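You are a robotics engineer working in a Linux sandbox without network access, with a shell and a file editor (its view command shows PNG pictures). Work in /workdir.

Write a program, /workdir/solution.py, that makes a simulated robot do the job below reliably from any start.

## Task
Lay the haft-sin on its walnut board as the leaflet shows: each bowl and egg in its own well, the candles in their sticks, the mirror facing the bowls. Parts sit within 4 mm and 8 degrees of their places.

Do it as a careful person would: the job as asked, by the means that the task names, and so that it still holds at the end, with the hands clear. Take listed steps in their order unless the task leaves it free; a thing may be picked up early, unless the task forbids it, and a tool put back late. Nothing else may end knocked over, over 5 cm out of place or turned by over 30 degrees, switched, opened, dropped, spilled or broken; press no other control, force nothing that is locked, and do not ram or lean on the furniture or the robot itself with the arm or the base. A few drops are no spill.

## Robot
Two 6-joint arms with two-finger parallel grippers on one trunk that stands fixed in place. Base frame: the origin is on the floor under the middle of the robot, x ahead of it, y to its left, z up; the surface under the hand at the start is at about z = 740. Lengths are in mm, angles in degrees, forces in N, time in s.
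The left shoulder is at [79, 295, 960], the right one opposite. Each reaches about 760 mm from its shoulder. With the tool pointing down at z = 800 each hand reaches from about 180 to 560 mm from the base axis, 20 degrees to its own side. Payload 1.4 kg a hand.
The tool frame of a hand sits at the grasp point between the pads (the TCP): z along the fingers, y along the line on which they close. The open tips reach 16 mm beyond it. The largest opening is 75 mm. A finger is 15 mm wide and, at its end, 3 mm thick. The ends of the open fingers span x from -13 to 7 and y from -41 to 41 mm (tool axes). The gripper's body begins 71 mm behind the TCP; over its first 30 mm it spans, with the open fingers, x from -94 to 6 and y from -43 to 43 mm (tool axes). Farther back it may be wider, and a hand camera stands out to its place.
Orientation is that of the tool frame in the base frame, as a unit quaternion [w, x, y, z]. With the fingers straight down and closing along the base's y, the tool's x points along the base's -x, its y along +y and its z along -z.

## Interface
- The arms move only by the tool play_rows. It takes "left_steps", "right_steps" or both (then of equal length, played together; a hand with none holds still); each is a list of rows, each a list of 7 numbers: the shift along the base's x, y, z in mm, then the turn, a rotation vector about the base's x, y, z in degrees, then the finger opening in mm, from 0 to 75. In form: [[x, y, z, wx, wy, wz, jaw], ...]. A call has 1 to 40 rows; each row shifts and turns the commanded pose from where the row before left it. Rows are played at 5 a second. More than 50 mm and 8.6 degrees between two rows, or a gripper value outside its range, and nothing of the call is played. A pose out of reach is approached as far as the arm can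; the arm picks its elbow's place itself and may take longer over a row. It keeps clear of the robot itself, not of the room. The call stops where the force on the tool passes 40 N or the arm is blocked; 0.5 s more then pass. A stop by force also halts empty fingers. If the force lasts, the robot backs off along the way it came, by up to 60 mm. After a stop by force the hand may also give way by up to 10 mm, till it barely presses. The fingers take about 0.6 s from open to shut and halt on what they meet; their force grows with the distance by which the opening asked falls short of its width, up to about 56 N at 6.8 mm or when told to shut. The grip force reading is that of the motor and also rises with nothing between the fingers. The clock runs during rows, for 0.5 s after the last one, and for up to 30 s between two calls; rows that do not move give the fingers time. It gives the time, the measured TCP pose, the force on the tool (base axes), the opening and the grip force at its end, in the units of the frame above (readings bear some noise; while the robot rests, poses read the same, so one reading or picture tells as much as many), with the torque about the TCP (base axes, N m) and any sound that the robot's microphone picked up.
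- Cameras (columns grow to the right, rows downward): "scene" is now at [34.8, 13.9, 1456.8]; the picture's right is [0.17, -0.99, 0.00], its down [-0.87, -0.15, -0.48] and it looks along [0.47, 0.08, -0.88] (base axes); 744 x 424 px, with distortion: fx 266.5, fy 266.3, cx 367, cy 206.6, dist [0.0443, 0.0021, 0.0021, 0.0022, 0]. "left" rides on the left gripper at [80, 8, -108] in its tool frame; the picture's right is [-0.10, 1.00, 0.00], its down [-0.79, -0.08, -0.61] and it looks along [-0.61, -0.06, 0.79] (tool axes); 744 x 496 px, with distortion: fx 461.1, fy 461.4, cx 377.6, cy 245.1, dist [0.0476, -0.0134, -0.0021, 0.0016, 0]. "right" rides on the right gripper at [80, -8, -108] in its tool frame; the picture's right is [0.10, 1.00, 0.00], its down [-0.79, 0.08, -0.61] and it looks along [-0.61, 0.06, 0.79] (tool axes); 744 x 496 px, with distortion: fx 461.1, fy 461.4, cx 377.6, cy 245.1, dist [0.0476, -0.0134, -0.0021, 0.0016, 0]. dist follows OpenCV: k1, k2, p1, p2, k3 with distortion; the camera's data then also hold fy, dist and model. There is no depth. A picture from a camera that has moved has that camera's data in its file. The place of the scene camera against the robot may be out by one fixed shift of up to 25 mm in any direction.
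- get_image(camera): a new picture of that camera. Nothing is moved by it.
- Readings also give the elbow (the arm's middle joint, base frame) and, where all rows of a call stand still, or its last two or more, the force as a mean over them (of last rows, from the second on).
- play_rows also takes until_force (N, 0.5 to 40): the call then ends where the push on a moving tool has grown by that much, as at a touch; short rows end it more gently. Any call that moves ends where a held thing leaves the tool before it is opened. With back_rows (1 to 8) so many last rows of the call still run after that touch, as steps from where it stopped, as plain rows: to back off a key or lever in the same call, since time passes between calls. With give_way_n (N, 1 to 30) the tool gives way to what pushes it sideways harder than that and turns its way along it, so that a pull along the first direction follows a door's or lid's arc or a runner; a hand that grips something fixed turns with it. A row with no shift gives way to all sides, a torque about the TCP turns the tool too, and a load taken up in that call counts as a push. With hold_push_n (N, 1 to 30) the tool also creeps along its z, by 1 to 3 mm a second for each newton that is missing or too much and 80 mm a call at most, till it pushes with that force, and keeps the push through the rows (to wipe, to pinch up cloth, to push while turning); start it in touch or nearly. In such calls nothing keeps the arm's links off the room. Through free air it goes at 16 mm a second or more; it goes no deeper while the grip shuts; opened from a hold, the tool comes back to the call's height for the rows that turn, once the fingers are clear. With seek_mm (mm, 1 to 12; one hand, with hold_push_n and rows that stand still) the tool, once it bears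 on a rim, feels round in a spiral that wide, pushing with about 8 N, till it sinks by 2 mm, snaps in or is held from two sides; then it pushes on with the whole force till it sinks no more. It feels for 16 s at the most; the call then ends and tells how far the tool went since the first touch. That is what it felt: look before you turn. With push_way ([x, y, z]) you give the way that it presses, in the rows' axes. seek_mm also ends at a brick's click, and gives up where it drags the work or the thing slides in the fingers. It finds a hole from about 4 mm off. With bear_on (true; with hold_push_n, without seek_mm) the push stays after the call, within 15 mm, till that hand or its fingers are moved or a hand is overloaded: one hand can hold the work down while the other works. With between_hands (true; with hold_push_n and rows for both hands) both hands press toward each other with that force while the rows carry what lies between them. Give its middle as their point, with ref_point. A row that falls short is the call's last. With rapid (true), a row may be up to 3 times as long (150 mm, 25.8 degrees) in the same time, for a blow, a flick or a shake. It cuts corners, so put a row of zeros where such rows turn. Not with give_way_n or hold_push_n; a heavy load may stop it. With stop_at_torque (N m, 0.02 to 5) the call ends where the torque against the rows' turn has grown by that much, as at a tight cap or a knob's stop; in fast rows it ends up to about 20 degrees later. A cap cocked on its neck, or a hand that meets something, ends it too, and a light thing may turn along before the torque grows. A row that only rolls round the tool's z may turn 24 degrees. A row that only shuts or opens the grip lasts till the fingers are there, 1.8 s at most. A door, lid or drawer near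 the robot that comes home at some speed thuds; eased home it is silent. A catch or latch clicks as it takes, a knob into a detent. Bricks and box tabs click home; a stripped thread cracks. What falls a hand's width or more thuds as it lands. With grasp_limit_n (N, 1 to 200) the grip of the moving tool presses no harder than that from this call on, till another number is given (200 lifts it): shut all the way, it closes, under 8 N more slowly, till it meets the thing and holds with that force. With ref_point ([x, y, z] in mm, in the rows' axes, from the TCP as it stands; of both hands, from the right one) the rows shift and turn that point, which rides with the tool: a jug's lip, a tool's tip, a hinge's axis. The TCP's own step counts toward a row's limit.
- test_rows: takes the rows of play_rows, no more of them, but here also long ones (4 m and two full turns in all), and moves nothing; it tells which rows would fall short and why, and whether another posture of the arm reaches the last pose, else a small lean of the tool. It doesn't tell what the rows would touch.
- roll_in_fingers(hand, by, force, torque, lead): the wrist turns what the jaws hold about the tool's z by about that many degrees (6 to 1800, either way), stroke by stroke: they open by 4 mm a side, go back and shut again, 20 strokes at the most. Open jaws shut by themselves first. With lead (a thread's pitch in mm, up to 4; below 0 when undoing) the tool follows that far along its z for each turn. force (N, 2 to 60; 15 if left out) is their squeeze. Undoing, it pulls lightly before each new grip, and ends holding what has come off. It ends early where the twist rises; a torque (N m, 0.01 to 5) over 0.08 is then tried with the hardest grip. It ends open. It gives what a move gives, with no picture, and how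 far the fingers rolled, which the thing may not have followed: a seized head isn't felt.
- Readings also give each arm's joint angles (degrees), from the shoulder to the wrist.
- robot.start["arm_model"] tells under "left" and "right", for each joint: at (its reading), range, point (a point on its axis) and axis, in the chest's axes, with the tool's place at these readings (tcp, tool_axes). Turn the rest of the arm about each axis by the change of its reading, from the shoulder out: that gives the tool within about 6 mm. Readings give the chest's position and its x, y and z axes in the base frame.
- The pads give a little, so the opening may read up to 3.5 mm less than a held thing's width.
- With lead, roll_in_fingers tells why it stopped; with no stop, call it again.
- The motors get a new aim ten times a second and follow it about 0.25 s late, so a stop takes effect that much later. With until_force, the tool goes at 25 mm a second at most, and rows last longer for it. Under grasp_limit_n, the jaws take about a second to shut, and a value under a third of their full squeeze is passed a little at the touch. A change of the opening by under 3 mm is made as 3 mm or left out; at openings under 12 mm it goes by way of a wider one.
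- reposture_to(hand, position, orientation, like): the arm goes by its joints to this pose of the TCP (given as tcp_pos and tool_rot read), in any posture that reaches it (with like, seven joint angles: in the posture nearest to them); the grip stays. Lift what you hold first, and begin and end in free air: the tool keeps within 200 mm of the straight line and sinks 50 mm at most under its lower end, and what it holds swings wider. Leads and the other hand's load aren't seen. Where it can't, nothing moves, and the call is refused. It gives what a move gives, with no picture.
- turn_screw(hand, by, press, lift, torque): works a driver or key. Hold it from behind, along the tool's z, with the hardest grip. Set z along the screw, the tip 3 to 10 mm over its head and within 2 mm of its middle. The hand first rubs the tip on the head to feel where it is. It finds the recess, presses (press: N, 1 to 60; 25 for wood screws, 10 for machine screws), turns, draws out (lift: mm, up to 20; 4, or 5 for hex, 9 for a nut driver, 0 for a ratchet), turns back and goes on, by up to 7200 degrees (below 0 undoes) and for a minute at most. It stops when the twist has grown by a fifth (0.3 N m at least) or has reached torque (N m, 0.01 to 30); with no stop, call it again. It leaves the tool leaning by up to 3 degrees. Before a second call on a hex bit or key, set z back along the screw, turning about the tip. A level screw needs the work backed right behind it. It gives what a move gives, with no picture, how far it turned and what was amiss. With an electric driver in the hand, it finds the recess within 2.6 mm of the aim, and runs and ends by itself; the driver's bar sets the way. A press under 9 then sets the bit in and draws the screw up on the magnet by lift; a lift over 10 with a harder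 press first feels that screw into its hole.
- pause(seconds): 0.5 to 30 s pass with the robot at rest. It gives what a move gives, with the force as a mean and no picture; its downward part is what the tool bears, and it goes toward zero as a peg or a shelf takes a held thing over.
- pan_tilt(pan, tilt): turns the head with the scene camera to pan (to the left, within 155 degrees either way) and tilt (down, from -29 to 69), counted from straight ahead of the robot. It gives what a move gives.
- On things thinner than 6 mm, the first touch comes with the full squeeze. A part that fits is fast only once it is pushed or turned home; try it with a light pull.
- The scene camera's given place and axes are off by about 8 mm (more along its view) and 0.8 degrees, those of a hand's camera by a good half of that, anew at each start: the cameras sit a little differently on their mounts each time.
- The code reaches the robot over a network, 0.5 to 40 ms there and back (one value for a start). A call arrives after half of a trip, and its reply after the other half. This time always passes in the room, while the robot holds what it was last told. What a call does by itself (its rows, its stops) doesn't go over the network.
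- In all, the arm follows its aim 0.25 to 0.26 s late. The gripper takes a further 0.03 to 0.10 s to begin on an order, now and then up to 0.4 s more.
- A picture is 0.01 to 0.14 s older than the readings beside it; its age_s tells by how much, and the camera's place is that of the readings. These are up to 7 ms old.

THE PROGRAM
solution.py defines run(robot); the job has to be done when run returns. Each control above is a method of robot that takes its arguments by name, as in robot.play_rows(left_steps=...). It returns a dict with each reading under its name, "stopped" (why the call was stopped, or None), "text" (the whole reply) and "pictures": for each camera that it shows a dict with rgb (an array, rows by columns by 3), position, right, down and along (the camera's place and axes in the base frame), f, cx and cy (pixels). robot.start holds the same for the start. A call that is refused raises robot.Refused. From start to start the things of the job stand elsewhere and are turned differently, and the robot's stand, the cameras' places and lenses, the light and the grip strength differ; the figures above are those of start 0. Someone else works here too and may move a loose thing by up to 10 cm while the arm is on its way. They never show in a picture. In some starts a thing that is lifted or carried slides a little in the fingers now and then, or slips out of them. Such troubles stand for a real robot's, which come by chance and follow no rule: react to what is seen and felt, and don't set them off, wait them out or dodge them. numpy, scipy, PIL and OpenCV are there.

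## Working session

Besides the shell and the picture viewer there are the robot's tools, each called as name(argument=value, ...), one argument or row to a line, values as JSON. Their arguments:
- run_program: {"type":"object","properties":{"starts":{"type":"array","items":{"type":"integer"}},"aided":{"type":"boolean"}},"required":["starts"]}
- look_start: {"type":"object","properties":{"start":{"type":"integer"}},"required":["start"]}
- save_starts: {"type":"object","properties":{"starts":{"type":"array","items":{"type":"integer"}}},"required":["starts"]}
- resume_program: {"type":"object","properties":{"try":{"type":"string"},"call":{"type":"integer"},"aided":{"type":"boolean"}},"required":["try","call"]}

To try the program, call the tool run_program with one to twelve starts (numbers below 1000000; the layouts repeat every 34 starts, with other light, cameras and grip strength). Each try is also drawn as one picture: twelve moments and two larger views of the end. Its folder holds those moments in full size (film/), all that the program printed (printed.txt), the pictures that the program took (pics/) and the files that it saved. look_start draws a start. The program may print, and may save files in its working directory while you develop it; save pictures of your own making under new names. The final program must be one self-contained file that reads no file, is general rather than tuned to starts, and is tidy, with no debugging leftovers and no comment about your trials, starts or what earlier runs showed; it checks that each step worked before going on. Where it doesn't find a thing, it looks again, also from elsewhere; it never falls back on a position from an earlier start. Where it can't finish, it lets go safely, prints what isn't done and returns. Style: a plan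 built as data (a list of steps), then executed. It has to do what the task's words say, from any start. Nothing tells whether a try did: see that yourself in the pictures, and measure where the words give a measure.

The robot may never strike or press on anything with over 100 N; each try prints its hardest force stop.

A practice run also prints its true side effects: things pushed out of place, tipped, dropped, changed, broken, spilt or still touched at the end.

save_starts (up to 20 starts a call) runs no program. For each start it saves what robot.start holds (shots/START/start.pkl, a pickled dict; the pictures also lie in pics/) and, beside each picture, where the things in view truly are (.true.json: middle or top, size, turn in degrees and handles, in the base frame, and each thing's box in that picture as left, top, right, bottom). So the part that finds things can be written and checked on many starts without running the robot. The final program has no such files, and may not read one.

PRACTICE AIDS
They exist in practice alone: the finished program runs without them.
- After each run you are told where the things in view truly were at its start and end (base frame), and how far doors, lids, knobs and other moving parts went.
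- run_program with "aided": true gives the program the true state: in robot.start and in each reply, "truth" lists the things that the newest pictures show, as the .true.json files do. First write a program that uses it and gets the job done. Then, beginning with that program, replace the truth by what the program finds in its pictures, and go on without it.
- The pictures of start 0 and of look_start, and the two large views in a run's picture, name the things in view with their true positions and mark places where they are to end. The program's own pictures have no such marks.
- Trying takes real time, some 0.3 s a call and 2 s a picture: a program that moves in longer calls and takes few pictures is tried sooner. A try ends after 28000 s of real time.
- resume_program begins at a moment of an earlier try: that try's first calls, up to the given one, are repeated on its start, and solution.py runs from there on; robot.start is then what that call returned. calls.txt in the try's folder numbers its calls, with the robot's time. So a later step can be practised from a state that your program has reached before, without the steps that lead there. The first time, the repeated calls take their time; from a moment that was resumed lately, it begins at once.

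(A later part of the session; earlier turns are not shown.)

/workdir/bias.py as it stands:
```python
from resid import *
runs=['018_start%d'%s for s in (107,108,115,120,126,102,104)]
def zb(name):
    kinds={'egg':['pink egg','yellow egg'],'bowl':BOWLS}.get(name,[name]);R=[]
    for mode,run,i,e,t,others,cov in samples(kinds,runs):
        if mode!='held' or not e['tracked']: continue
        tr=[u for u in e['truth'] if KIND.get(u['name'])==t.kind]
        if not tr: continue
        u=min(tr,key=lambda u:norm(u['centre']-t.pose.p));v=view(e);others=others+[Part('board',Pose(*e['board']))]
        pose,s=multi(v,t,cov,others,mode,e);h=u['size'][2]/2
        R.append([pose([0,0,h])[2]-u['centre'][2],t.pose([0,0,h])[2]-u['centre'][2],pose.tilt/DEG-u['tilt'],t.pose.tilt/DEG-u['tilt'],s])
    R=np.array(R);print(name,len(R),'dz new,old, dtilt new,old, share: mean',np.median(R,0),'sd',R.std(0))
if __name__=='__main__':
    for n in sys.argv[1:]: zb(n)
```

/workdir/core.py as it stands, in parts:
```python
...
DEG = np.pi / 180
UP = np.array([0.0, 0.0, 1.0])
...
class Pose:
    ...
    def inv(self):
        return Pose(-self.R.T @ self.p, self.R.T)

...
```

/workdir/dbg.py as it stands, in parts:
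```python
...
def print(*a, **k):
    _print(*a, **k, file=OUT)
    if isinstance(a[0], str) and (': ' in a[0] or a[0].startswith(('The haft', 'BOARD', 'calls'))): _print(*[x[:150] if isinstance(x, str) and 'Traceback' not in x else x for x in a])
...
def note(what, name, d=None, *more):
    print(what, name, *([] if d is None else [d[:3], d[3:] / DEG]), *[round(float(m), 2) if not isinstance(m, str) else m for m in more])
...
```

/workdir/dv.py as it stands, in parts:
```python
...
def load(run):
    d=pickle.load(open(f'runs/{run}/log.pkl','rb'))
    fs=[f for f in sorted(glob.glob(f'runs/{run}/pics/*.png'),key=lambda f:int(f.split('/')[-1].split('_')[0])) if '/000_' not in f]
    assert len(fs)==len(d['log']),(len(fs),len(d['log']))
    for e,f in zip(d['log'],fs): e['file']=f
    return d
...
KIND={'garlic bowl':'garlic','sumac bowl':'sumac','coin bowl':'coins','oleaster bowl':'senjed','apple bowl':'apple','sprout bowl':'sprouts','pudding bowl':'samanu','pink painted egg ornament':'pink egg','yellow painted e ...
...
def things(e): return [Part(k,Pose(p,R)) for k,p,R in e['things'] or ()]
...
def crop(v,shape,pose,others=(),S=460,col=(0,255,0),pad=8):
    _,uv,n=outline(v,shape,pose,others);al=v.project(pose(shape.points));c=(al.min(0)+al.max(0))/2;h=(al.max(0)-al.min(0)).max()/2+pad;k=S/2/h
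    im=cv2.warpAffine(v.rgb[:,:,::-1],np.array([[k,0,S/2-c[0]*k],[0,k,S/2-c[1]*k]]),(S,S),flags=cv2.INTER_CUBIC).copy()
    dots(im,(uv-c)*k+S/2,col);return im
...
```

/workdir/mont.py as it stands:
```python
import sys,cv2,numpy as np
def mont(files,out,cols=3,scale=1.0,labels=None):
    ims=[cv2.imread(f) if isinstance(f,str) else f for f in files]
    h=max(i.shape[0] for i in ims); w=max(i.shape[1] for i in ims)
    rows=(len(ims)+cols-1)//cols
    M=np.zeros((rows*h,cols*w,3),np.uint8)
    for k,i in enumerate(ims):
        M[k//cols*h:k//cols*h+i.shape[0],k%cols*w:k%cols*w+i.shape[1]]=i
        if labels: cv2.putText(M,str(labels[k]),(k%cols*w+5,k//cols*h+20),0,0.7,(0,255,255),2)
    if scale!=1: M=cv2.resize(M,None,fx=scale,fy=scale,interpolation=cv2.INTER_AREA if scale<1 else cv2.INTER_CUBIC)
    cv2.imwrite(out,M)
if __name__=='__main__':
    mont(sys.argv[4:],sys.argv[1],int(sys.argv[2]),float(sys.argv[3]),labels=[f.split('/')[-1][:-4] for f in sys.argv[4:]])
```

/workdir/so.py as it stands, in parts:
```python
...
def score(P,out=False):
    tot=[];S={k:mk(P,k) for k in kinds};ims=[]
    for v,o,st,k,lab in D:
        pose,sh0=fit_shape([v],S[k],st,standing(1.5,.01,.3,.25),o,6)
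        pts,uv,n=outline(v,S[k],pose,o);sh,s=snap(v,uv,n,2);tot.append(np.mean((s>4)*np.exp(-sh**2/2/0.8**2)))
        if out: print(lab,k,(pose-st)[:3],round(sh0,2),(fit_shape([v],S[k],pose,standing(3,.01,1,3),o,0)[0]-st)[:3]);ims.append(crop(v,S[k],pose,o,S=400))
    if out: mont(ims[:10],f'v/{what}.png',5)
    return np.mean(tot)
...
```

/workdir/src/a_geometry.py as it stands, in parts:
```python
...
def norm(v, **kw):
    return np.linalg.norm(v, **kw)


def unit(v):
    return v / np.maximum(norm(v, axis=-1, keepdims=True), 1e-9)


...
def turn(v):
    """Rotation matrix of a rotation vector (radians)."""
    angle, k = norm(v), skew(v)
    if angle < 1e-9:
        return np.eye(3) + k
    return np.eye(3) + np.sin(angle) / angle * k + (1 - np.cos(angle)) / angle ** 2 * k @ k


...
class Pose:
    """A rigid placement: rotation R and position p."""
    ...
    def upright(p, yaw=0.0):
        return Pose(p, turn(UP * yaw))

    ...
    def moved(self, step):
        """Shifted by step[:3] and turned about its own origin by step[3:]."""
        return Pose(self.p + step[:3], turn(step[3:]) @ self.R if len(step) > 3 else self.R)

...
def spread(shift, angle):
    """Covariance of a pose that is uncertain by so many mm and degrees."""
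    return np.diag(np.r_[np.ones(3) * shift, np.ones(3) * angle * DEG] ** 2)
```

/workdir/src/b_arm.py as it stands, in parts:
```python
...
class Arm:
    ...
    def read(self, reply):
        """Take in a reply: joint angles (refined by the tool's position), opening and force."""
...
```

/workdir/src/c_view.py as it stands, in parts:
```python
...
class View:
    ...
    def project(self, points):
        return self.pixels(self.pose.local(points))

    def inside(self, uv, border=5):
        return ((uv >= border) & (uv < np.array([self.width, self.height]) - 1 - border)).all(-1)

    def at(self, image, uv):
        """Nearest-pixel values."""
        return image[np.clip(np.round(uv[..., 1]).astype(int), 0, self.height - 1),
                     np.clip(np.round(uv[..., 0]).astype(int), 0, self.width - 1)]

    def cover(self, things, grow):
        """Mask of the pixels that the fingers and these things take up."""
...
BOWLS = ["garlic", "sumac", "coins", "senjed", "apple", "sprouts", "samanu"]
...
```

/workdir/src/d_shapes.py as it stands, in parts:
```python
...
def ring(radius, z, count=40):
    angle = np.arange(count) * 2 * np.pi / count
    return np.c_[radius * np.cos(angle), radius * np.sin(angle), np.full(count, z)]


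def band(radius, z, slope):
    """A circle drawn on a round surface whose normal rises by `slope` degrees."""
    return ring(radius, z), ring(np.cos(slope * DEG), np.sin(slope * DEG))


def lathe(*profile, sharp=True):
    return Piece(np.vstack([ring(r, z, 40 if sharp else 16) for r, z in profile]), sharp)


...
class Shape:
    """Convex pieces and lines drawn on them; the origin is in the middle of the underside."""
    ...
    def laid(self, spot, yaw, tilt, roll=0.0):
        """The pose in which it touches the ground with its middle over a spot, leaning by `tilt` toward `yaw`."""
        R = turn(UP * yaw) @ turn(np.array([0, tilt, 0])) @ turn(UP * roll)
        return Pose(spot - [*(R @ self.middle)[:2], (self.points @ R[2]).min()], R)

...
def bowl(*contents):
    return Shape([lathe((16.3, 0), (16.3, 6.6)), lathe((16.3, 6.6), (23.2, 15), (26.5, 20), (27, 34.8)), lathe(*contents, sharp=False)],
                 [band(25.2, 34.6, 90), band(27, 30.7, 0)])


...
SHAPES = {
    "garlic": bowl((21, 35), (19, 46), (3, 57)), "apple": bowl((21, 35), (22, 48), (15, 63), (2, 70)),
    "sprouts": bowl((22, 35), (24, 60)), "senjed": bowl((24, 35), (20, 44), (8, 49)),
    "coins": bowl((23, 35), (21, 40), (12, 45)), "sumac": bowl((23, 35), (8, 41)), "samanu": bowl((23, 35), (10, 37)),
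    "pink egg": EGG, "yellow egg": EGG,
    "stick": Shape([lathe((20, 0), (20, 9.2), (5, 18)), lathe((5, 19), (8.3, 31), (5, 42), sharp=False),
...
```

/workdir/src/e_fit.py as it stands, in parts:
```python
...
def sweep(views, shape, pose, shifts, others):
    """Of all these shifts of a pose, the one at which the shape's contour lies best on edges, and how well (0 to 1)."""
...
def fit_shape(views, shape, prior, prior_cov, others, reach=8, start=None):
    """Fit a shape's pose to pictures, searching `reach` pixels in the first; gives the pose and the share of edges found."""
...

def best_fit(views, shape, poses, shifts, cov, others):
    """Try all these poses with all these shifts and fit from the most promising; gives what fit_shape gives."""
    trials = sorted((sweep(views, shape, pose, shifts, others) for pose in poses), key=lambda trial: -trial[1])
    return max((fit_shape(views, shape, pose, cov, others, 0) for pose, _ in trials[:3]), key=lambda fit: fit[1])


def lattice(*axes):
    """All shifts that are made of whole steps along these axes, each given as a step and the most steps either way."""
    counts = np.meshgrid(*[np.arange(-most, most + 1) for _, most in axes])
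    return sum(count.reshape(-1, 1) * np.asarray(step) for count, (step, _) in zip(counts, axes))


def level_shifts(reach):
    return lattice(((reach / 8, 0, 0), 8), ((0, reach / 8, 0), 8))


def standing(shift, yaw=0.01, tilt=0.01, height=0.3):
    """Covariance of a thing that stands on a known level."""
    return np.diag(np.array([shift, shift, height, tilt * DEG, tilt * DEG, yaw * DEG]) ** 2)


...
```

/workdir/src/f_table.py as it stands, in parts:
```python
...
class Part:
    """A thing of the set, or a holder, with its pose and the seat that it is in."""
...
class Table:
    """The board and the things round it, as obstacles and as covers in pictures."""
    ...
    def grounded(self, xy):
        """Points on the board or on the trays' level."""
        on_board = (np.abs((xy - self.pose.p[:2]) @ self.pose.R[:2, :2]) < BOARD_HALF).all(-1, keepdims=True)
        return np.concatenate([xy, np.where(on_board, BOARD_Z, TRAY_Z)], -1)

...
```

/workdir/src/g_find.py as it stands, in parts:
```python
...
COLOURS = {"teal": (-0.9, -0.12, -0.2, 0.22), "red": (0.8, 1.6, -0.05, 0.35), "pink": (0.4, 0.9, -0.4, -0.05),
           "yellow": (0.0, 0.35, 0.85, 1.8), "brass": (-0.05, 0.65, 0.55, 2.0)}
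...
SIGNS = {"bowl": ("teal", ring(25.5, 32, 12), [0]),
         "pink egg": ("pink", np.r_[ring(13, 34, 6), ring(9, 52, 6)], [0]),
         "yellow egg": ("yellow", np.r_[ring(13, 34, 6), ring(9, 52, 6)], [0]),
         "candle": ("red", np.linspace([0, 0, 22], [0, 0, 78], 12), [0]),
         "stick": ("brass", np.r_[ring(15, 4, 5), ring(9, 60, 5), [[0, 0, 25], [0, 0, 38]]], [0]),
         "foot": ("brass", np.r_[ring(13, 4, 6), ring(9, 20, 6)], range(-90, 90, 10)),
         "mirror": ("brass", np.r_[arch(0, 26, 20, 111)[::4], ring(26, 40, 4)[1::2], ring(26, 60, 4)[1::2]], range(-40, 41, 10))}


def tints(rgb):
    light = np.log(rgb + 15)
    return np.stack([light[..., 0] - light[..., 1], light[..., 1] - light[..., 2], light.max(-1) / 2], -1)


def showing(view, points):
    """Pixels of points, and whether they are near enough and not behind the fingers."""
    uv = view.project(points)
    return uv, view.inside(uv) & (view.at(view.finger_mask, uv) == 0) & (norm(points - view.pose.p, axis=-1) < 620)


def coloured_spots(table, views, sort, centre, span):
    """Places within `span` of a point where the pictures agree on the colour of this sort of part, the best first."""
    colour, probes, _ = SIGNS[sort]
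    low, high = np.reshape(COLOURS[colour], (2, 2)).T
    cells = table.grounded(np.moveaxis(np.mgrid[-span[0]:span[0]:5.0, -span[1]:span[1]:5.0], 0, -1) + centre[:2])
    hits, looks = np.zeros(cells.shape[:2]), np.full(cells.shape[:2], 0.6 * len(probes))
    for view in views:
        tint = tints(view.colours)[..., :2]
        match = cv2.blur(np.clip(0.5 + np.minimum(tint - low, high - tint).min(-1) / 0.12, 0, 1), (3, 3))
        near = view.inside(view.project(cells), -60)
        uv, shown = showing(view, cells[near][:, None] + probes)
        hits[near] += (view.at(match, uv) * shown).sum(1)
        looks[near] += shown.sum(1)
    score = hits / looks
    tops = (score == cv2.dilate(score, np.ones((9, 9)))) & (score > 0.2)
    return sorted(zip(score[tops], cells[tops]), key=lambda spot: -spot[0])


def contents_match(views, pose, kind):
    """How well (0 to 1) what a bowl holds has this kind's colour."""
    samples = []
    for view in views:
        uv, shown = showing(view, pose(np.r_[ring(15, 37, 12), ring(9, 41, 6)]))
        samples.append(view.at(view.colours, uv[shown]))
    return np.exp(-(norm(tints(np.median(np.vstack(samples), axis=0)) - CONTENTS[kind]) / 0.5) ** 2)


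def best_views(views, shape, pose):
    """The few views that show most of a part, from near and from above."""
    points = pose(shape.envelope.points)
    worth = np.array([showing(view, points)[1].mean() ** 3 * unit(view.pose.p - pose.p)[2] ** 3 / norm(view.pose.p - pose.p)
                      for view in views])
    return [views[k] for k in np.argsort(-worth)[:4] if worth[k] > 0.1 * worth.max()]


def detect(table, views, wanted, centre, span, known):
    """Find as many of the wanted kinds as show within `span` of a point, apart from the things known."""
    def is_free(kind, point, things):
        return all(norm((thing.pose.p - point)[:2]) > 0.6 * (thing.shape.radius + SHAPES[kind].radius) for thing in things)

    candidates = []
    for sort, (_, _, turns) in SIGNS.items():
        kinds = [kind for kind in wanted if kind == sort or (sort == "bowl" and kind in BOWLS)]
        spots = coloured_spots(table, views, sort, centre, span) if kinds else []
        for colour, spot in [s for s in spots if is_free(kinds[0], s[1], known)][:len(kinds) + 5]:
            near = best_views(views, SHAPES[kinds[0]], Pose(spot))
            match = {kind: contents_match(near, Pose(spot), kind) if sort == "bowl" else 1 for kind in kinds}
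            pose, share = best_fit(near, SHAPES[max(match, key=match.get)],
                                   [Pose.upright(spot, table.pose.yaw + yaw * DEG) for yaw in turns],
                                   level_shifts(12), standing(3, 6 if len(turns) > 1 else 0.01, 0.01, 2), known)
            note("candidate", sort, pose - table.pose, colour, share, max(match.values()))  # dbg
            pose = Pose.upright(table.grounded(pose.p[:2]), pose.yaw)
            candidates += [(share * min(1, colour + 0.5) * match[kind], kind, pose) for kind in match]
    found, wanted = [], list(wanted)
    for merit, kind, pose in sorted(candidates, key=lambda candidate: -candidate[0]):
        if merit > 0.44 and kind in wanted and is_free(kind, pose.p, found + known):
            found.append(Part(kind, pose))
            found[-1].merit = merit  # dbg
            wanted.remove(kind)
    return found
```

```bash
cd /workdir; cp -r src src_bak3; python3 - <<'E'
import re
def sub(f,a,b,n=1):
    s=open(f).read(); assert s.count(a)>=1,(f,a); assert n!=1 or s.count(a)==1,(f,a,s.count(a)); open(f,'w').write(s.replace(a,b))
f='src/e_fit.py'
sub(f,'''def best_fit(''','''def measure(view, shape, prior, prior_cov, others, reach, start=None):
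    """Fit a shape to one picture. A fit may catch on the wrong one of two close edges, so a poor one is tried again."""
    fits = [fit_shape([view], shape, prior, prior_cov, others, reach, start)]
    for step in (-1.5, 1.5) if fits[0][1] < 0.88 else ():
        fits.append(fit_shape([view], shape, prior, prior_cov, others, 0, fits[0][0].moved(step * view.pose.R[:, 1])))
    best = max(fits, key=lambda fit: fit[1])
    return best if best[1] > fits[0][1] + 0.04 else fits[0]


def best_fit(''')

f='src/g_find.py'
s=open(f).read()
i=s.index('def coloured_spots'); j=s.index('def contents_match')
s=s[:i]+'''def colour_map(table, views, colour, probes, centre, span, known):
    """Ground points within `span` of a point, and how well the pictures agree on a colour at these probes from each."""
    low, high = np.reshape(COLOURS[colour], (2, 2)).T
    cells = table.grounded(np.moveaxis(np.mgrid[-span[0]:span[0]:5.0, -span[1]:span[1]:5.0], 0, -1) + centre[:2])
    hits, looks = np.zeros(cells.shape[:2]), np.full(cells.shape[:2], 0.6 * len(probes))
    for view in views:
        tint = tints(view.colours)[..., :2]
        match = cv2.blur(np.clip(0.5 + np.minimum(tint - low, high - tint).min(-1) / 0.12, 0, 1), (3, 3))
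        near = view.inside(view.project(cells), -60)
        uv, shown = showing(view, cells[near][:, None] + probes)
        shown &= view.at(view.cover(known, 2), uv) == 0
        hits[near] += (view.at(match, uv) * shown).sum(1)
        looks[near] += shown.sum(1)
    return cells, hits / looks


def summits(cells, score, least):
    """Scores and places of the local maxima, the best first."""
    tops = (score == cv2.dilate(score, np.ones((9, 9)))) & (score > least)
    return sorted(zip(score[tops], cells[tops]), key=lambda spot: -spot[0])


'''+s[j:]
i=s.index('def detect(')
s=s[:i]+'''def is_free(kind, point, things):
    """Whether a part can have its middle at a point without being inside one of these things."""
    return all(norm((thing.middle - point)[:2]) > 0.6 * (min(thing.shape.radius, 20) + min(SHAPES[kind].radius, 20)) for thing in things)


def standing_candidates(table, views, sort, kinds, centre, span, known):
    """Merit, kind and pose of what may be upright parts of one sort."""
    colour, probes, turns = SIGNS[sort]
    spots = summits(*colour_map(table, views, colour, probes, centre, span, known), 0.2)
    for hue, spot in [s for s in spots if is_free(kinds[0], s[1], known)][:len(kinds) + 5]:
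        near = best_views(views, SHAPES[kinds[0]], Pose(spot))
        match = {kind: contents_match(near, Pose(spot), kind) for kind in kinds}
        pose, share = best_fit(near, SHAPES[max(match, key=match.get)],
                               [Pose.upright(spot, table.pose.yaw + yaw * DEG) for yaw in turns],
                               level_shifts(12), standing(3, 6 if len(turns) > 1 else 0.01, 0.01, 2), known)
        note("candidate", sort, pose - table.pose, hue, share, max(match.values()))  # dbg
        for kind in kinds:
            yield share * min(1, hue + 0.5) * match[kind], kind, Pose.upright(table.grounded(pose.p[:2]), pose.yaw)


def fallen_candidates(table, views, sort, kinds, centre, span, known):
    """Merit, kind and pose of what may be parts of one sort that lean or lie."""
    shape = SHAPES[kinds[0]]
    probes = ring(5, shape.laid(np.zeros(3), 0, 90 * DEG)(shape.middle)[2], 6)
    cells, hues = colour_map(table, views, SIGNS[sort][0], probes, centre, span, known)
    spots = summits(cells, cv2.GaussianBlur(hues, (0, 0), max(shape.height / 20, 2.5)), 0.08)
    for hue, spot in [s for s in spots if is_free(kinds[0], s[1], known)][:len(kinds) + 1]:
        near = best_views(views, shape, Pose(spot))
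        shifts = lattice((2.5 * unit(near[0].pose.p - spot), 8), (1.2 * near[0].pose.R[:, 0], 1), (1.2 * near[0].pose.R[:, 1], 1))
        for kind in kinds:
            poses = [SHAPES[kind].laid(spot, yaw * DEG, tilt * DEG, roll * DEG) for roll in ROLLS.get(kind, (0,))
                     for tilt in range(15, 181, 15) for yaw in range(0, 360, 12)]
            trials = sorted((sweep(near[:1], SHAPES[kind], pose, level_shifts(16), known) for pose in poses), key=lambda trial: -trial[1])
            pose, share = best_fit(near, SHAPES[kind], [pose for pose, _ in trials[:20]], shifts, spread(4, 10), known)
            match = contents_match(near, pose, kind) if pose.tilt < 50 * DEG else 1
            note("fallen", kind, pose - table.pose, hue, share, match, pose.tilt / DEG)  # dbg
            yield (share - 0.06) * match, kind, pose


def detect(table, views, wanted, centre, span, known, fallen):
    """Find as many of the wanted kinds as show within `span` of a point, apart from the things known."""
    candidates = []
    for sort in SIGNS:
        kinds = [kind for kind in wanted if kind == sort or (sort == "bowl" and kind in BOWLS)]
        for source in (standing_candidates, fallen_candidates)[:1 + fallen] if kinds else ():
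            candidates += source(table, views, sort, kinds, centre, span, known)
    found, wanted = [], list(wanted)
    for merit, kind, pose in sorted(candidates, key=lambda candidate: -candidate[0]):
        if merit > 0.44 and kind in wanted and is_free(kind, pose(SHAPES[kind].middle), found + known):
            found.append(Part(kind, pose))
            found[-1].merit = merit  # dbg
            wanted.remove(kind)
    return found


'''
s=s.replace('''    """How well (0 to 1) what a bowl holds has this kind's colour."""
    samples = []
''','''    """How well (0 to 1) what a bowl holds has this kind's colour."""
    if kind not in BOWLS:
        return 1
    samples = []
''')
s=s.replace('''range(-40, 41, 10))}
''','''range(-40, 41, 10))}
# The sides on which parts that aren't round can lie, as turns about their own axis.
ROLLS = {"foot": (0, 90), "mirror": (0, 180)}
''')
open(f,'w').write(s)
E
cat > ft.py <<'E'
import dv
from dv import *
import time
dv.note=lambda w,n,d=None,*m:print('   ',w,n,d[:3],*[round(float(x),2) for x in m]) if w=='fallen' or m[1]*m[2]>.3 else 0
def test(run,idx,kind,ims):
    L=load(run)['log'];e=L[idx[-1]];tb=Table(Pose(*e['board']));T=[t for t in things(e) if 'holder' not in t.kind];V=[view(L[i]) for i in idx]
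    tr=[u for i in idx for u in L[i]['truth'] if KIND.get(u['name'])==kind];B=[u for u in e['truth'] if 'board' in u['name']][0]
    to=tb.pose@Pose.upright(np.array(B['centre'])+[0,0,11],(B['yaw']+90)*DEG).inv()
    me=min([t for t in T if t.kind==kind] or [None],key=lambda t:t and norm(t.pose.p-tr[-1]['centre']));known=[t for t in T if t is not me]
    c=me.pose.p if me else np.array(tr[-1]['centre']);t0=time.time()
    F=detect(tb,V,[kind],c,(160,160),known,True)
    print(run,idx,kind,'true',to(tr[-1]['centre'])-tb.pose.p,tr[-1]['tilt'],'found',[(f.middle-tb.pose.p,round(f.pose.tilt/DEG),round(f.merit,2)) for f in F],f'{time.time()-t0:.0f}s')
    for f in F: ims+=[crop(v,f.shape,f.pose,known,300,pad=20) for v in V[:3]]
if __name__=='__main__':
    ims=[]
    test('018_start104',[87,88],'apple',ims)
    test('018_start104',[87,88,89],'apple',ims)
    test('018_start102',[99,101,102],'pink egg',ims)
    L=load('018_start104')['log'];print([(i,e['tag']) for i,e in enumerate(L) if 160<i<180 or 222<i<236])
    mont(ims,'v/m.png',4)
E
export OMP_NUM_THREADS=1; python3 ft.py
```

```text
    fallen apple [-113.44  218.6    -5.8 ] 0.36 0.68 1.0 68.57
018_start104 [87, 88] apple true [-89. 215.   8.] 106 found [(array([-80.88, 219.79,   6.99]), 69, np.float64(0.62))] 2s
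    fallen apple [-117.4   215.6     0.49] 0.41 0.68 1.0 69.75
018_start104 [87, 88, 89] apple true [-89. 215.   8.] 106 found [(array([-84.59, 217.  ,  12.6 ]), 70, np.float64(0.62))] 2s
    candidate pink egg [  8.86 134.32  -3.68] 0.73 0.52 1.0
    fallen pink egg [ 10.1  144.59  -4.67] 0.42 0.66 1.0 13.89
018_start102 [99, 101, 102] pink egg true [  8. 137.  26.] 16 found [(array([ 10.73, 137.05,  25.93]), 14, np.float64(0.6))] 2s
[(161, 'aim pink egg'), (162, 'aim pink egg'), (163, 'aim pink egg'), (164, 'aim pink egg'), (165, 'standoff '), (166, 'carry_out pink egg'), (167, 'pick yellow egg'), (168, 'pick yellow egg'), (169, 'look_at '), (170, 'look_at '), (171, 'look_at '), (172, 'look_at '), (173, 'look_at '), (174, 'look_at '), (175, 'look_at '), (176, 'look_at '), (177, 'look_at '), (178, 'look_at '), (179, 'look_at '), (223, 'standoff '), (224, 'carry_out sumac'), (225, 'pick coins'), (226, 'pick coins'), (227, 'look_at '), (228, 'look_at '), (229, 'look_at '), (230, 'look_at '), (231, 'look_at '), (232, 'look_at '), (233, 'look_at '), (234, 'look_at '), (235, 'look_at ')]
```

View /workdir/v/m.png

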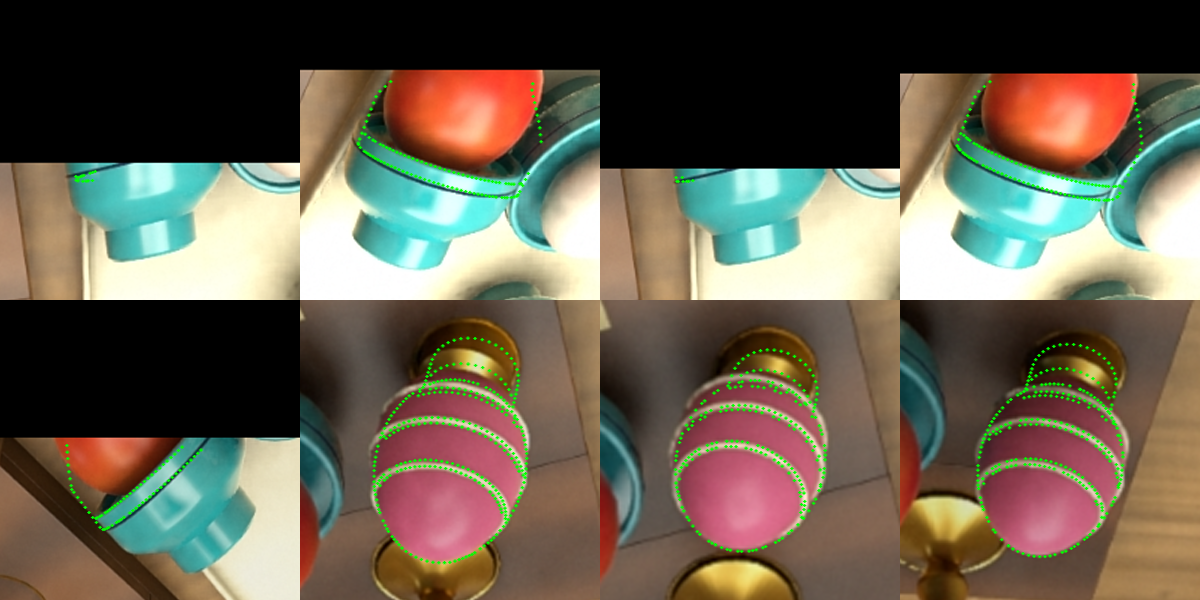

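```bash
cd /workdir; export OMP_NUM_THREADS=1; cat > t.py <<'E'
from dv import *
L=load('018_start104')['log']
for kind,nm in(('apple','apple'),('coins','coin'),('yellow egg','yellow')):
  for i,e in enumerate(L):
    for u in e['truth']:
        if nm in u['name'] and u['tilt']>30 and e['cam']!='scene':
            v=view(e);uv,sh=showing(v,np.array(u['centre'])+ring(36,0,12))
            if sh.mean()>.9: print(kind,i,e['tag'],e['tracked'],u['centre'],u['tilt'],u['yaw'],round(norm(v.pose.p-u['centre'])),uv.mean(0))
print(u)
E
python3 t.py
```

```text
apple 94 look_at  True [427.0, 316.0, 770.0] 106 -82.0 305 [636.23  80.74]
apple 98 look_at  True [427.0, 316.0, 770.0] 106 -82.0 365 [262.39  62.36]
apple 103 look_at  True [427.0, 316.0, 770.0] 106 -82.0 416 [595.95 205.83]
apple 112 look_at  True [427.0, 316.0, 770.0] 106 -82.0 567 [660.02 223.01]
apple 118 look_at  True [427.0, 316.0, 770.0] 106 -82.0 344 [335.32 102.52]
apple 122 look_at  True [427.0, 316.0, 770.0] 106 -82.0 363 [258.67  60.4 ]
apple 158 carry_out pink egg True [427.0, 316.0, 770.0] 106 -82.0 429 [661.16 323.93]
apple 175 look_at  True [427.0, 316.0, 770.0] 106 -82.0 413 [572.07 202.31]
apple 177 look_at  True [427.0, 316.0, 770.0] 106 -82.0 403 [674.55 203.98]
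apple 179 look_at  True [427.0, 316.0, 770.0] 106 -82.0 362 [639.81 254.12]
apple 195 look_at  True [427.0, 316.0, 770.0] 106 -82.0 344 [335.65  91.74]
apple 199 look_at  True [427.0, 316.0, 770.0] 106 -82.0 566 [640.84 211.83]
apple 212 pick garlic True [427.0, 316.0, 770.0] 106 -82.0 213 [247.6  124.42]
apple 218 carry_out garlic True [455.0, 318.0, 770.0] 90 -62.0 225 [603.04  87.58]
apple 234 look_at  True [455.0, 318.0, 770.0] 90 -62.0 318 [619.1  135.32]
apple 238 look_at  True [455.0, 318.0, 770.0] 90 -62.0 379 [264.87  92.99]
apple 244 look_at  True [455.0, 318.0, 770.0] 90 -62.0 450 [684.67 300.95]
apple 245 look_at  True [455.0, 318.0, 770.0] 90 -62.0 414 [651.33 211.16]
apple 252 look_at  True [455.0, 318.0, 770.0] 90 -62.0 578 [633.08 236.88]
apple 258 look_at  True [455.0, 318.0, 770.0] 90 -62.0 357 [322.03 133.22]
apple 260 look_at  True [455.0, 318.0, 770.0] 90 -62.0 336 [205.54 107.25]
apple 262 look_at  True [455.0, 318.0, 770.0] 90 -62.0 377 [261.47  96.71]
apple 279 look_at  True [455.0, 318.0, 770.0] 90 -62.0 491 [620.9  248.03]
apple 282 look_at  True [455.0, 318.0, 770.0] 90 -62.0 490 [618.33 246.48]
coins 227 look_at  True [573.0, 395.0, 766.0] 159 -63.0 374 [658.75  71.7 ]
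coins 228 look_at  True [576.0, 403.0, 766.0] 159 -63.0 395 [631.07 157.52]
coins 230 look_at  True [584.0, 425.0, 766.0] 159 -63.0 421 [671.88  89.09]
coins 238 look_at  True [603.0, 486.0, 766.0] 158 -64.0 481 [425.91 256.01]
coins 239 look_at  True [603.0, 486.0, 766.0] 158 -64.0 404 [509.44 165.13]
coins 240 look_at  True [603.0, 486.0, 766.0] 158 -64.0 367 [402.74 132.3 ]
coins 241 look_at  True [603.0, 486.0, 766.0] 158 -64.0 450 [361.4  218.38]
coins 258 look_at  True [603.0, 486.0, 766.0] 158 -64.0 490 [394.33 325.61]
coins 259 look_at  True [603.0, 486.0, 766.0] 158 -64.0 420 [576.94  91.24]
coins 261 look_at  True [603.0, 486.0, 766.0] 158 -64.0 462 [303.51 167.91]
coins 262 look_at  True [603.0, 486.0, 766.0] 158 -64.0 479 [423.84 260.5 ]
coins 263 look_at  True [603.0, 486.0, 766.0] 158 -64.0 404 [508.58 157.42]
coins 264 look_at  True [603.0, 486.0, 766.0] 158 -64.0 365 [397.63 134.93]
coins 265 look_at  True [603.0, 486.0, 766.0] 158 -64.0 447 [361.32 220.75]
coins 270 pick senjed False [603.0, 486.0, 766.0] 158 -64.0 352 [346.71 312.38]
yellow egg 180 look_at  True [484.0, -89.0, 758.0] 81 -85.0 425 [486.51 171.78]
yellow egg 182 look_at  True [484.0, -89.0, 758.0] 81 -85.0 396 [656.84 102.39]
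yellow egg 183 look_at  True [484.0, -89.0, 758.0] 81 -85.0 384 [586.23 116.31]
yellow egg 185 look_at  True [484.0, -89.0, 758.0] 81 -85.0 384 [216.42 172.87]
yellow egg 187 look_at  True [484.0, -89.0, 758.0] 81 -85.0 376 [ 80.12 164.04]
yellow egg 189 look_at  True [484.0, -89.0, 758.0] 81 -85.0 349 [124.72 211.26]
yellow egg 194 look_at  True [484.0, -89.0, 758.0] 81 -85.0 532 [ 88.65 173.59]
yellow egg 200 look_at  True [484.0, -89.0, 758.0] 81 -85.0 437 [428.71 171.99]
yellow egg 203 look_at  True [484.0, -89.0, 758.0] 81 -85.0 461 [679.36  68.68]
yellow egg 206 look_at  True [484.0, -89.0, 758.0] 81 -85.0 396 [665.44 105.33]
yellow egg 207 look_at  True [484.0, -89.0, 758.0] 81 -85.0 387 [587.16 106.68]
yellow egg 229 look_at  True [484.0, -89.0, 758.0] 81 -85.0 506 [ 84.32 249.33]
yellow egg 233 look_at  True [484.0, -89.0, 758.0] 81 -85.0 384 [227.09 175.63]
yellow egg 235 look_at  True [484.0, -89.0, 758.0] 81 -85.0 377 [ 84.68 167.38]
yellow egg 237 look_at  True [484.0, -89.0, 758.0] 81 -85.0 347 [132.87 219.83]
yellow egg 248 look_at  True [484.0, -89.0, 758.0] 81 -85.0 421 [497.77 154.11]
yellow egg 250 look_at  True [484.0, -89.0, 758.0] 81 -85.0 399 [669.3  99. ]
yellow egg 251 look_at  True [484.0, -89.0, 758.0] 81 -85.0 386 [590.43 110.59]
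yellow egg 253 look_at  True [484.0, -89.0, 758.0] 81 -85.0 438 [432.57 179.19]
yellow egg 256 look_at  True [484.0, -89.0, 758.0] 81 -85.0 461 [672.49  74.41]
yellow egg 257 look_at  True [484.0, -89.0, 758.0] 81 -85.0 531 [100.75 174.28]
yellow egg 266 look_at  True [484.0, -89.0, 758.0] 81 -85.0 423 [491.73 169.89]
yellow egg 268 look_at  True [484.0, -89.0, 758.0] 81 -85.0 396 [666.5  107.14]
yellow egg 269 look_at  True [484.0, -89.0, 758.0] 81 -85.0 388 [583.31 111.53]
yellow egg 276 look_at  True [484.0, -89.0, 758.0] 81 -85.0 426 [101.76 227.7 ]
yellow egg 277 look_at  True [484.0, -89.0, 758.0] 81 -85.0 443 [ 87.74 205.49]
yellow egg 283 look_at  True [484.0, -89.0, 758.0] 81 -85.0 426 [105.87 225.27]
yellow egg 284 look_at  True [484.0, -89.0, 758.0] 81 -85.0 448 [ 85.32 206.84]
{'name': 'arched mirror', 'centre': [599.0, 103.0, 819.0], 'size': [58.0, 8.0, 114.0], 'yaw': -88.0, 'tilt': 0, 'foot_top_z': [762.0, 876.0]}
```

```bash
cd /workdir; export OMP_NUM_THREADS=1; cat > t.py <<'E'
from ft import *
ims=[]
test('018_start104',[212,195,118],'apple',ims)
test('018_start104',[218,260,258],'apple',ims)
test('018_start104',[240,239,241],'coins',ims)
test('018_start104',[189,185,183],'yellow egg',ims)
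mont(ims,'v/m.png',3)
E
sed -i 's/known,300,pad=20/known,400,pad=12/' ft.py; python3 t.py
```

```text
    fallen apple [-50.68 217.56  14.61] 0.43 0.55 1.0 114.07
018_start104 [212, 195, 118] apple true [-89. 215.   8.] 106 found [(array([-82.63, 216.94,   0.34]), 114, np.float64(0.49))] 2s
    fallen apple [ 95.82 378.83 -31.25] 0.43 0.67 0.0 14.77
    fallen apple [-85.31 201.81   7.34] 0.38 0.48 1.0 87.93
018_start104 [218, 260, 258] apple true [-61. 217.   8.] 90 found [] 3s
    fallen coins [ 89.47 392.44  25.24] 0.74 0.87 1.0 159.66
    fallen coins [-28.84 233.5    7.59] 0.48 0.79 1.0 90.38
018_start104 [240, 239, 241] coins true [ 87. 385.   4.] 158 found [(array([ 88.62, 384.66,   4.15]), 160, np.float64(0.81))] 3s
    fallen yellow egg [  -2.9  -183.37   -9.3 ] 0.32 0.71 1.0 80.62
018_start104 [189, 185, 183] yellow egg true [ -32. -190.   -4.] 81 found [(array([ -33.36, -189.65,   -4.16]), 81, np.float64(0.65))] 2s
```

View /workdir/v/m.png

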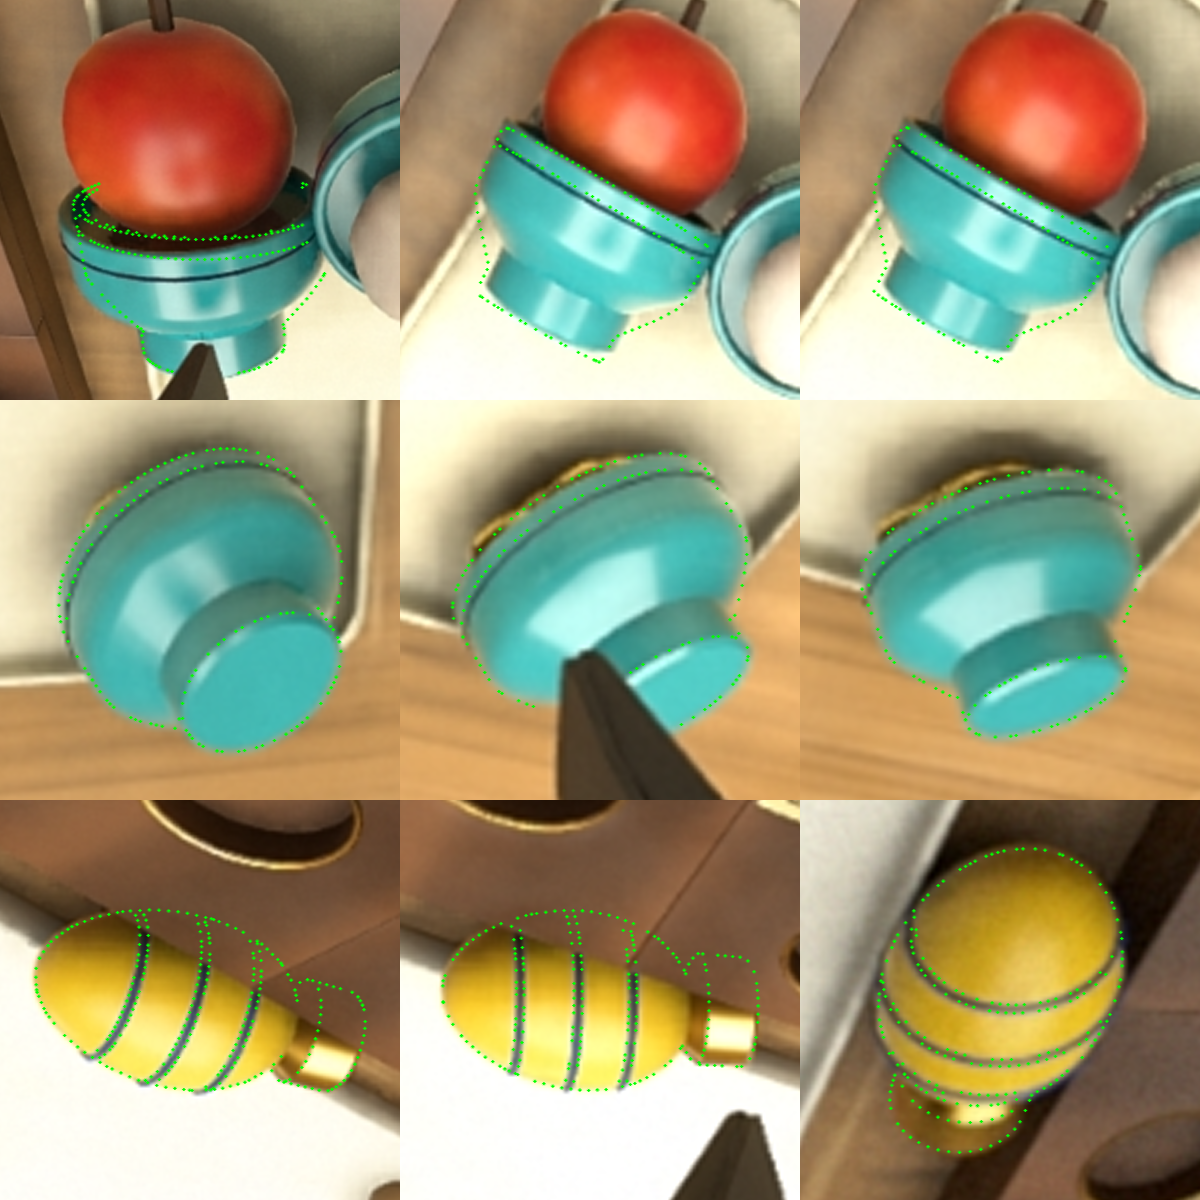

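```bash
cd /workdir; export OMP_NUM_THREADS=1; cat > t.py <<'E'
from dv import *
from scipy.optimize import minimize
L=load('018_start104')['log']
def mk(x,contents):
    r0,h0,r1,r2,h2,r3,h3,z0=x
    return Shape([lathe((r0,z0),(r0,h0)),lathe((r1,h0),(r2,h2),(r3,h3),(27,34.8)),lathe(*contents,sharp=False)],[band(25.2,34.6,90),band(27,30.7,0)])
C={'apple':((14,33),(21,41),(23,51),(20,61),(12,68),(2,70)),'coins':((23,35),(21,40),(12,45))}
sets=[('apple',[118]),('apple',[195]),('apple',[212]),('apple',[94]),('apple',[260]),('apple',[258]),('coins',[240]),('coins',[239]),('coins',[241])]
x0=np.array([14.5,10.5,16,23,16,26.5,22,0]);D=[];ims=[]
for kind,idx in sets:
    e=L[idx[0]];tb=Table(Pose(*e['board']));V=[view(L[i]) for i in idx];u=[u for u in e['truth'] if KIND.get(u['name'])==kind][0];B=[u for u in e['truth'] if 'board' in u['name']][0]
    to=tb.pose@Pose.upright(np.array(B['centre'])+[0,0,11],(B['yaw']+90)*DEG).inv();c=to(u['centre']);sh=mk(x0,C[kind]);h=u['size'][2]/2
    P=[]
    for yaw in range(0,360,6):
        R=turn(UP*yaw*DEG)@turn(np.array([0,u['tilt']*DEG,0]));P.append(Pose(c-R[:,2]*h,R))
    pose,s=best_fit(V,sh,P,level_shifts(3),spread(1,3),[]);print(kind,idx,u['size'],s,pose([0,0,h])-c,pose.tilt/DEG,u['tilt']);D.append((kind,V[0],pose))
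    ims.append(crop(V[0],sh,pose,[],400))
mont(ims,'v/m.png',3)
pickle.dump([(k,p.p,p.R) for k,v,p in D],open('v/p.pkl','wb'))
E
python3 t.py
```

```text
apple [118] [54.0, 54.0, 70.0] 0.8266666666666667 [ 0.87  0.54 -0.71] 107.72344922859457 106
apple [195] [54.0, 54.0, 70.0] 0.8333333333333334 [-0.01  0.76 -0.15] 107.00475198591158 106
apple [212] [54.0, 54.0, 70.0] 0.6638297872340425 [-0.76  1.12  0.71] 106.0214892725324 106
apple [94] [54.0, 54.0, 70.0] 0.7772020725388601 [ 0.68  0.49 -0.27] 106.90521809769345 106
apple [260] [54.0, 54.0, 70.0] 0.8679245283018868 [0.47 0.63 0.06] 91.34703241959957 90
apple [258] [54.0, 54.0, 70.0] 0.8520710059171598 [ 1.03  0.22 -0.33] 92.07530825677776 90
coins [240] [54.0, 54.0, 45.0] 0.8205128205128205 [ 3.03 -0.06  0.1 ] 161.53824514320797 158
coins [239] [54.0, 54.0, 45.0] 0.868421052631579 [2.07 1.1  0.16] 159.02379766306362 158
coins [241] [54.0, 54.0, 45.0] 0.8879310344827587 [ 1.77 -0.54  0.28] 160.0371178700258 158
```

View /workdir/v/m.png

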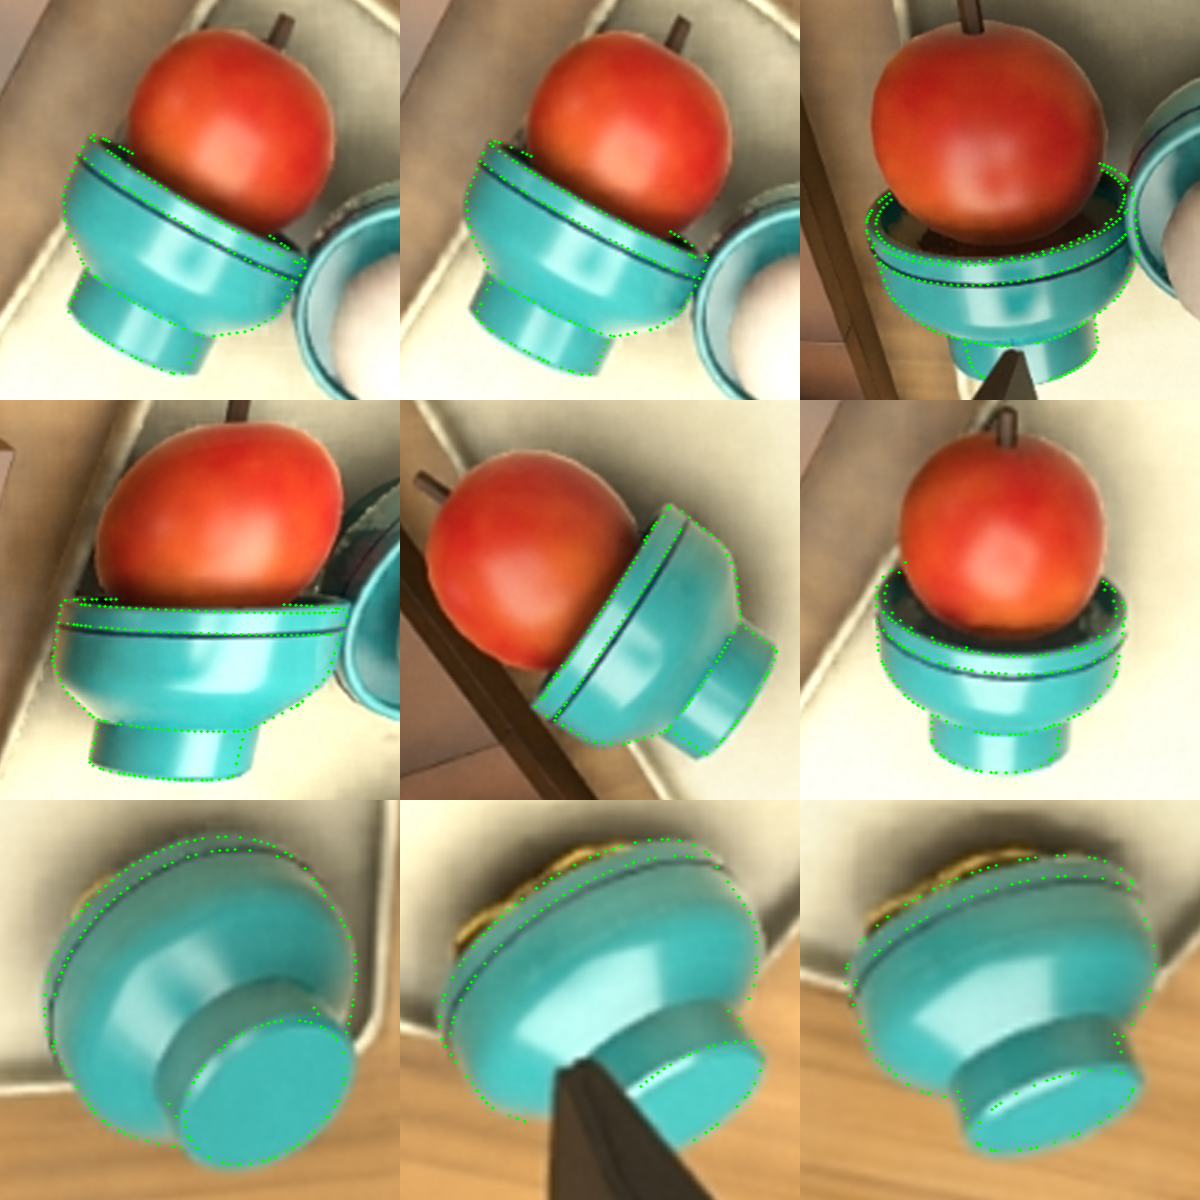

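```bash
cd /workdir; export OMP_NUM_THREADS=1; python3 resid.py bowl | head -30; python3 - <<'E'
f='src/d_shapes.py';s=open(f).read()
s=s.replace("lathe((16.3, 0), (16.3, 6.6)), lathe((16.3, 6.6), (23.2, 15), (26.5, 20), (27, 34.8))","lathe((16, 0), (16, 10.3)), lathe((16, 10.3), (23.5, 15.5), (26.5, 21), (27, 34.8))")
s=s.replace('''"apple": bowl((21, 35), (22, 48), (15, 63), (2, 70))''','''"apple": bowl((15, 34), (22, 45), (21, 58), (13, 68), (2, 70))''')
open(f,'w').write(s)
E
python3 resid.py bowl | head -30; python3 bias.py bowl
```

```text
bowl {'held': (28, array([ 0.72, -0.35]), array([0.08, 0.88])), 'seat': (28, array([0.9 , 0.02]), array([0.06, 0.04]))}
  z,r (0.0, 16) n 933 found 1.00 in 0.95 dr,dz [0.2  0.21]
  z,r (3.01, 0) n 109 found 1.00 in 0.88 dr,dz [ 0.08 -0.  ]
  z,r (9.01, 0) n 257 found 0.61 in 0.36 dr,dz [-0.02  0.01]
  z,r (15.0, 23) n 69 found 0.99 in 0.74 dr,dz [0.27 0.53]
  z,r (15.01, 0) n 410 found 0.96 in 0.62 dr,dz [0.41 0.85]
  z,r (20.0, 26) n 999 found 1.00 in 0.90 dr,dz [ 0.07 -0.06]
  z,r (21.009999999999998, 0) n 242 found 1.00 in 0.74 dr,dz [0.24 0.14]
  z,r (27.009999999999998, 0) n 176 found 0.99 in 0.70 dr,dz [-0.03  0.  ]
  z,r (30.5, 27) n 2202 found 1.00 in 0.97 dr,dz [-0.  -0.1]
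  z,r (33.01, 0) n 117 found 0.97 in 0.90 dr,dz [ 0.01 -0.  ]
  z,r (34.5, 25) n 2960 found 0.99 in 0.68 dr,dz [-0.15  0.19]
  z,r (35.0, 27) n 4247 found 0.98 in 0.86 dr,dz [0.01 0.06]
bowl {'held': (28, array([0.71, 0.08]), array([0.06, 1.23])), 'seat': (28, array([0.86, 0.02]), array([0.05, 0.04]))}
  z,r (0.0, 16) n 929 found 1.00 in 0.91 dr,dz [0.29 0.29]
  z,r (3.01, 0) n 103 found 1.00 in 0.76 dr,dz [ 0.13 -0.  ]
  z,r (9.01, 0) n 103 found 1.00 in 0.47 dr,dz [ 0.29 -0.17]
  z,r (15.01, 0) n 289 found 0.99 in 0.67 dr,dz [0.16 0.  ]
  z,r (15.5, 23) n 905 found 0.96 in 0.52 dr,dz [0.26 0.64]
  z,r (21.0, 26) n 712 found 1.00 in 0.67 dr,dz [ 0.13 -0.49]
  z,r (21.009999999999998, 0) n 354 found 0.99 in 0.61 dr,dz [ 0.16 -0.29]
  z,r (27.009999999999998, 0) n 185 found 0.99 in 0.77 dr,dz [-0.  0.]
  z,r (30.5, 27) n 2214 found 1.00 in 0.95 dr,dz [-0.05 -0.13]
  z,r (33.01, 0) n 106 found 0.95 in 0.89 dr,dz [-0.01  0.  ]
  z,r (34.5, 25) n 2964 found 0.99 in 0.68 dr,dz [-0.14  0.18]
  z,r (35.0, 27) n 4224 found 0.97 in 0.87 dr,dz [0.   0.04]
bowl 57 dz new,old, dtilt new,old, share: mean [ 0.78  1.1  -0.01 -0.35  0.75] sd [0.82 0.93 0.72 0.77 0.07]
```

```bash
cd /workdir; export OMP_NUM_THREADS=1; sed -i 's/lathe((16, 0), (16, 10.3)), lathe((16, 10.3), (23.5, 15.5), (26.5, 21), (27, 34.8))/lathe((16.3, 0), (16.3, 10.3)), lathe((16.3, 10.3), (22.3, 15), (26.5, 20), (27, 34.8))/' src/d_shapes.py; python3 resid.py bowl | head -8; python3 bias.py bowl; python3 - <<'E'
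from ft import *
ims=[]
test('018_start104',[212,195,118],'apple',ims)
test('018_start104',[195,118],'apple',ims)
test('018_start104',[218,260,258],'apple',ims)
test('018_start104',[240,239,241],'coins',ims)
E
```

```text
bowl {'held': (28, array([ 0.74, -0.17]), array([0.06, 1.02])), 'seat': (28, array([0.89, 0.03]), array([0.06, 0.04]))}
  z,r (0.0, 16) n 933 found 1.00 in 0.95 dr,dz [0.18 0.25]
  z,r (3.01, 0) n 114 found 1.00 in 0.85 dr,dz [ 0.03 -0.  ]
  z,r (9.01, 0) n 87 found 0.98 in 0.62 dr,dz [ 0.13 -0.29]
  z,r (15.0, 22) n 410 found 0.96 in 0.81 dr,dz [0.29 0.15]
  z,r (15.01, 0) n 306 found 0.99 in 0.67 dr,dz [0.31 0.05]
  z,r (20.0, 26) n 1302 found 1.00 in 0.84 dr,dz [ 0.02 -0.19]
  z,r (21.009999999999998, 0) n 285 found 1.00 in 0.63 dr,dz [ 0.21 -0.17]
bowl 57 dz new,old, dtilt new,old, share: mean [ 0.48  1.1   0.25 -0.35  0.75] sd [1.02 0.93 0.63 0.77 0.06]
    fallen apple [-50.76 217.9   16.62] 0.43 0.53 1.0 116.01
018_start104 [212, 195, 118] apple true [-89. 215.   8.] 106 found [(array([-82.21, 217.05,   1.27]), 116, np.float64(0.47))] 2s
    fallen apple [-53.85 218.32  14.08] 0.41 0.86 1.0 107.34
018_start104 [195, 118] apple true [-89. 215.   8.] 106 found [(array([-87.19, 216.12,   3.65]), 107, np.float64(0.8))] 2s
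    fallen apple [ 96.7  381.22 -30.74] 0.43 0.64 0.0 16.25
    fallen apple [-87.34 204.25   7.87] 0.38 0.48 1.0 87.04
018_start104 [218, 260, 258] apple true [-61. 217.   8.] 90 found [] 3s
    fallen coins [ 89.24 392.4   25.49] 0.74 0.9 1.0 159.71
    fallen coins [-28.91 233.6    7.93] 0.48 0.84 1.0 90.57
018_start104 [240, 239, 241] coins true [ 87. 385.   4.] 158 found [(array([ 88.46, 384.63,   4.38]), 160, np.float64(0.84))] 3s
```

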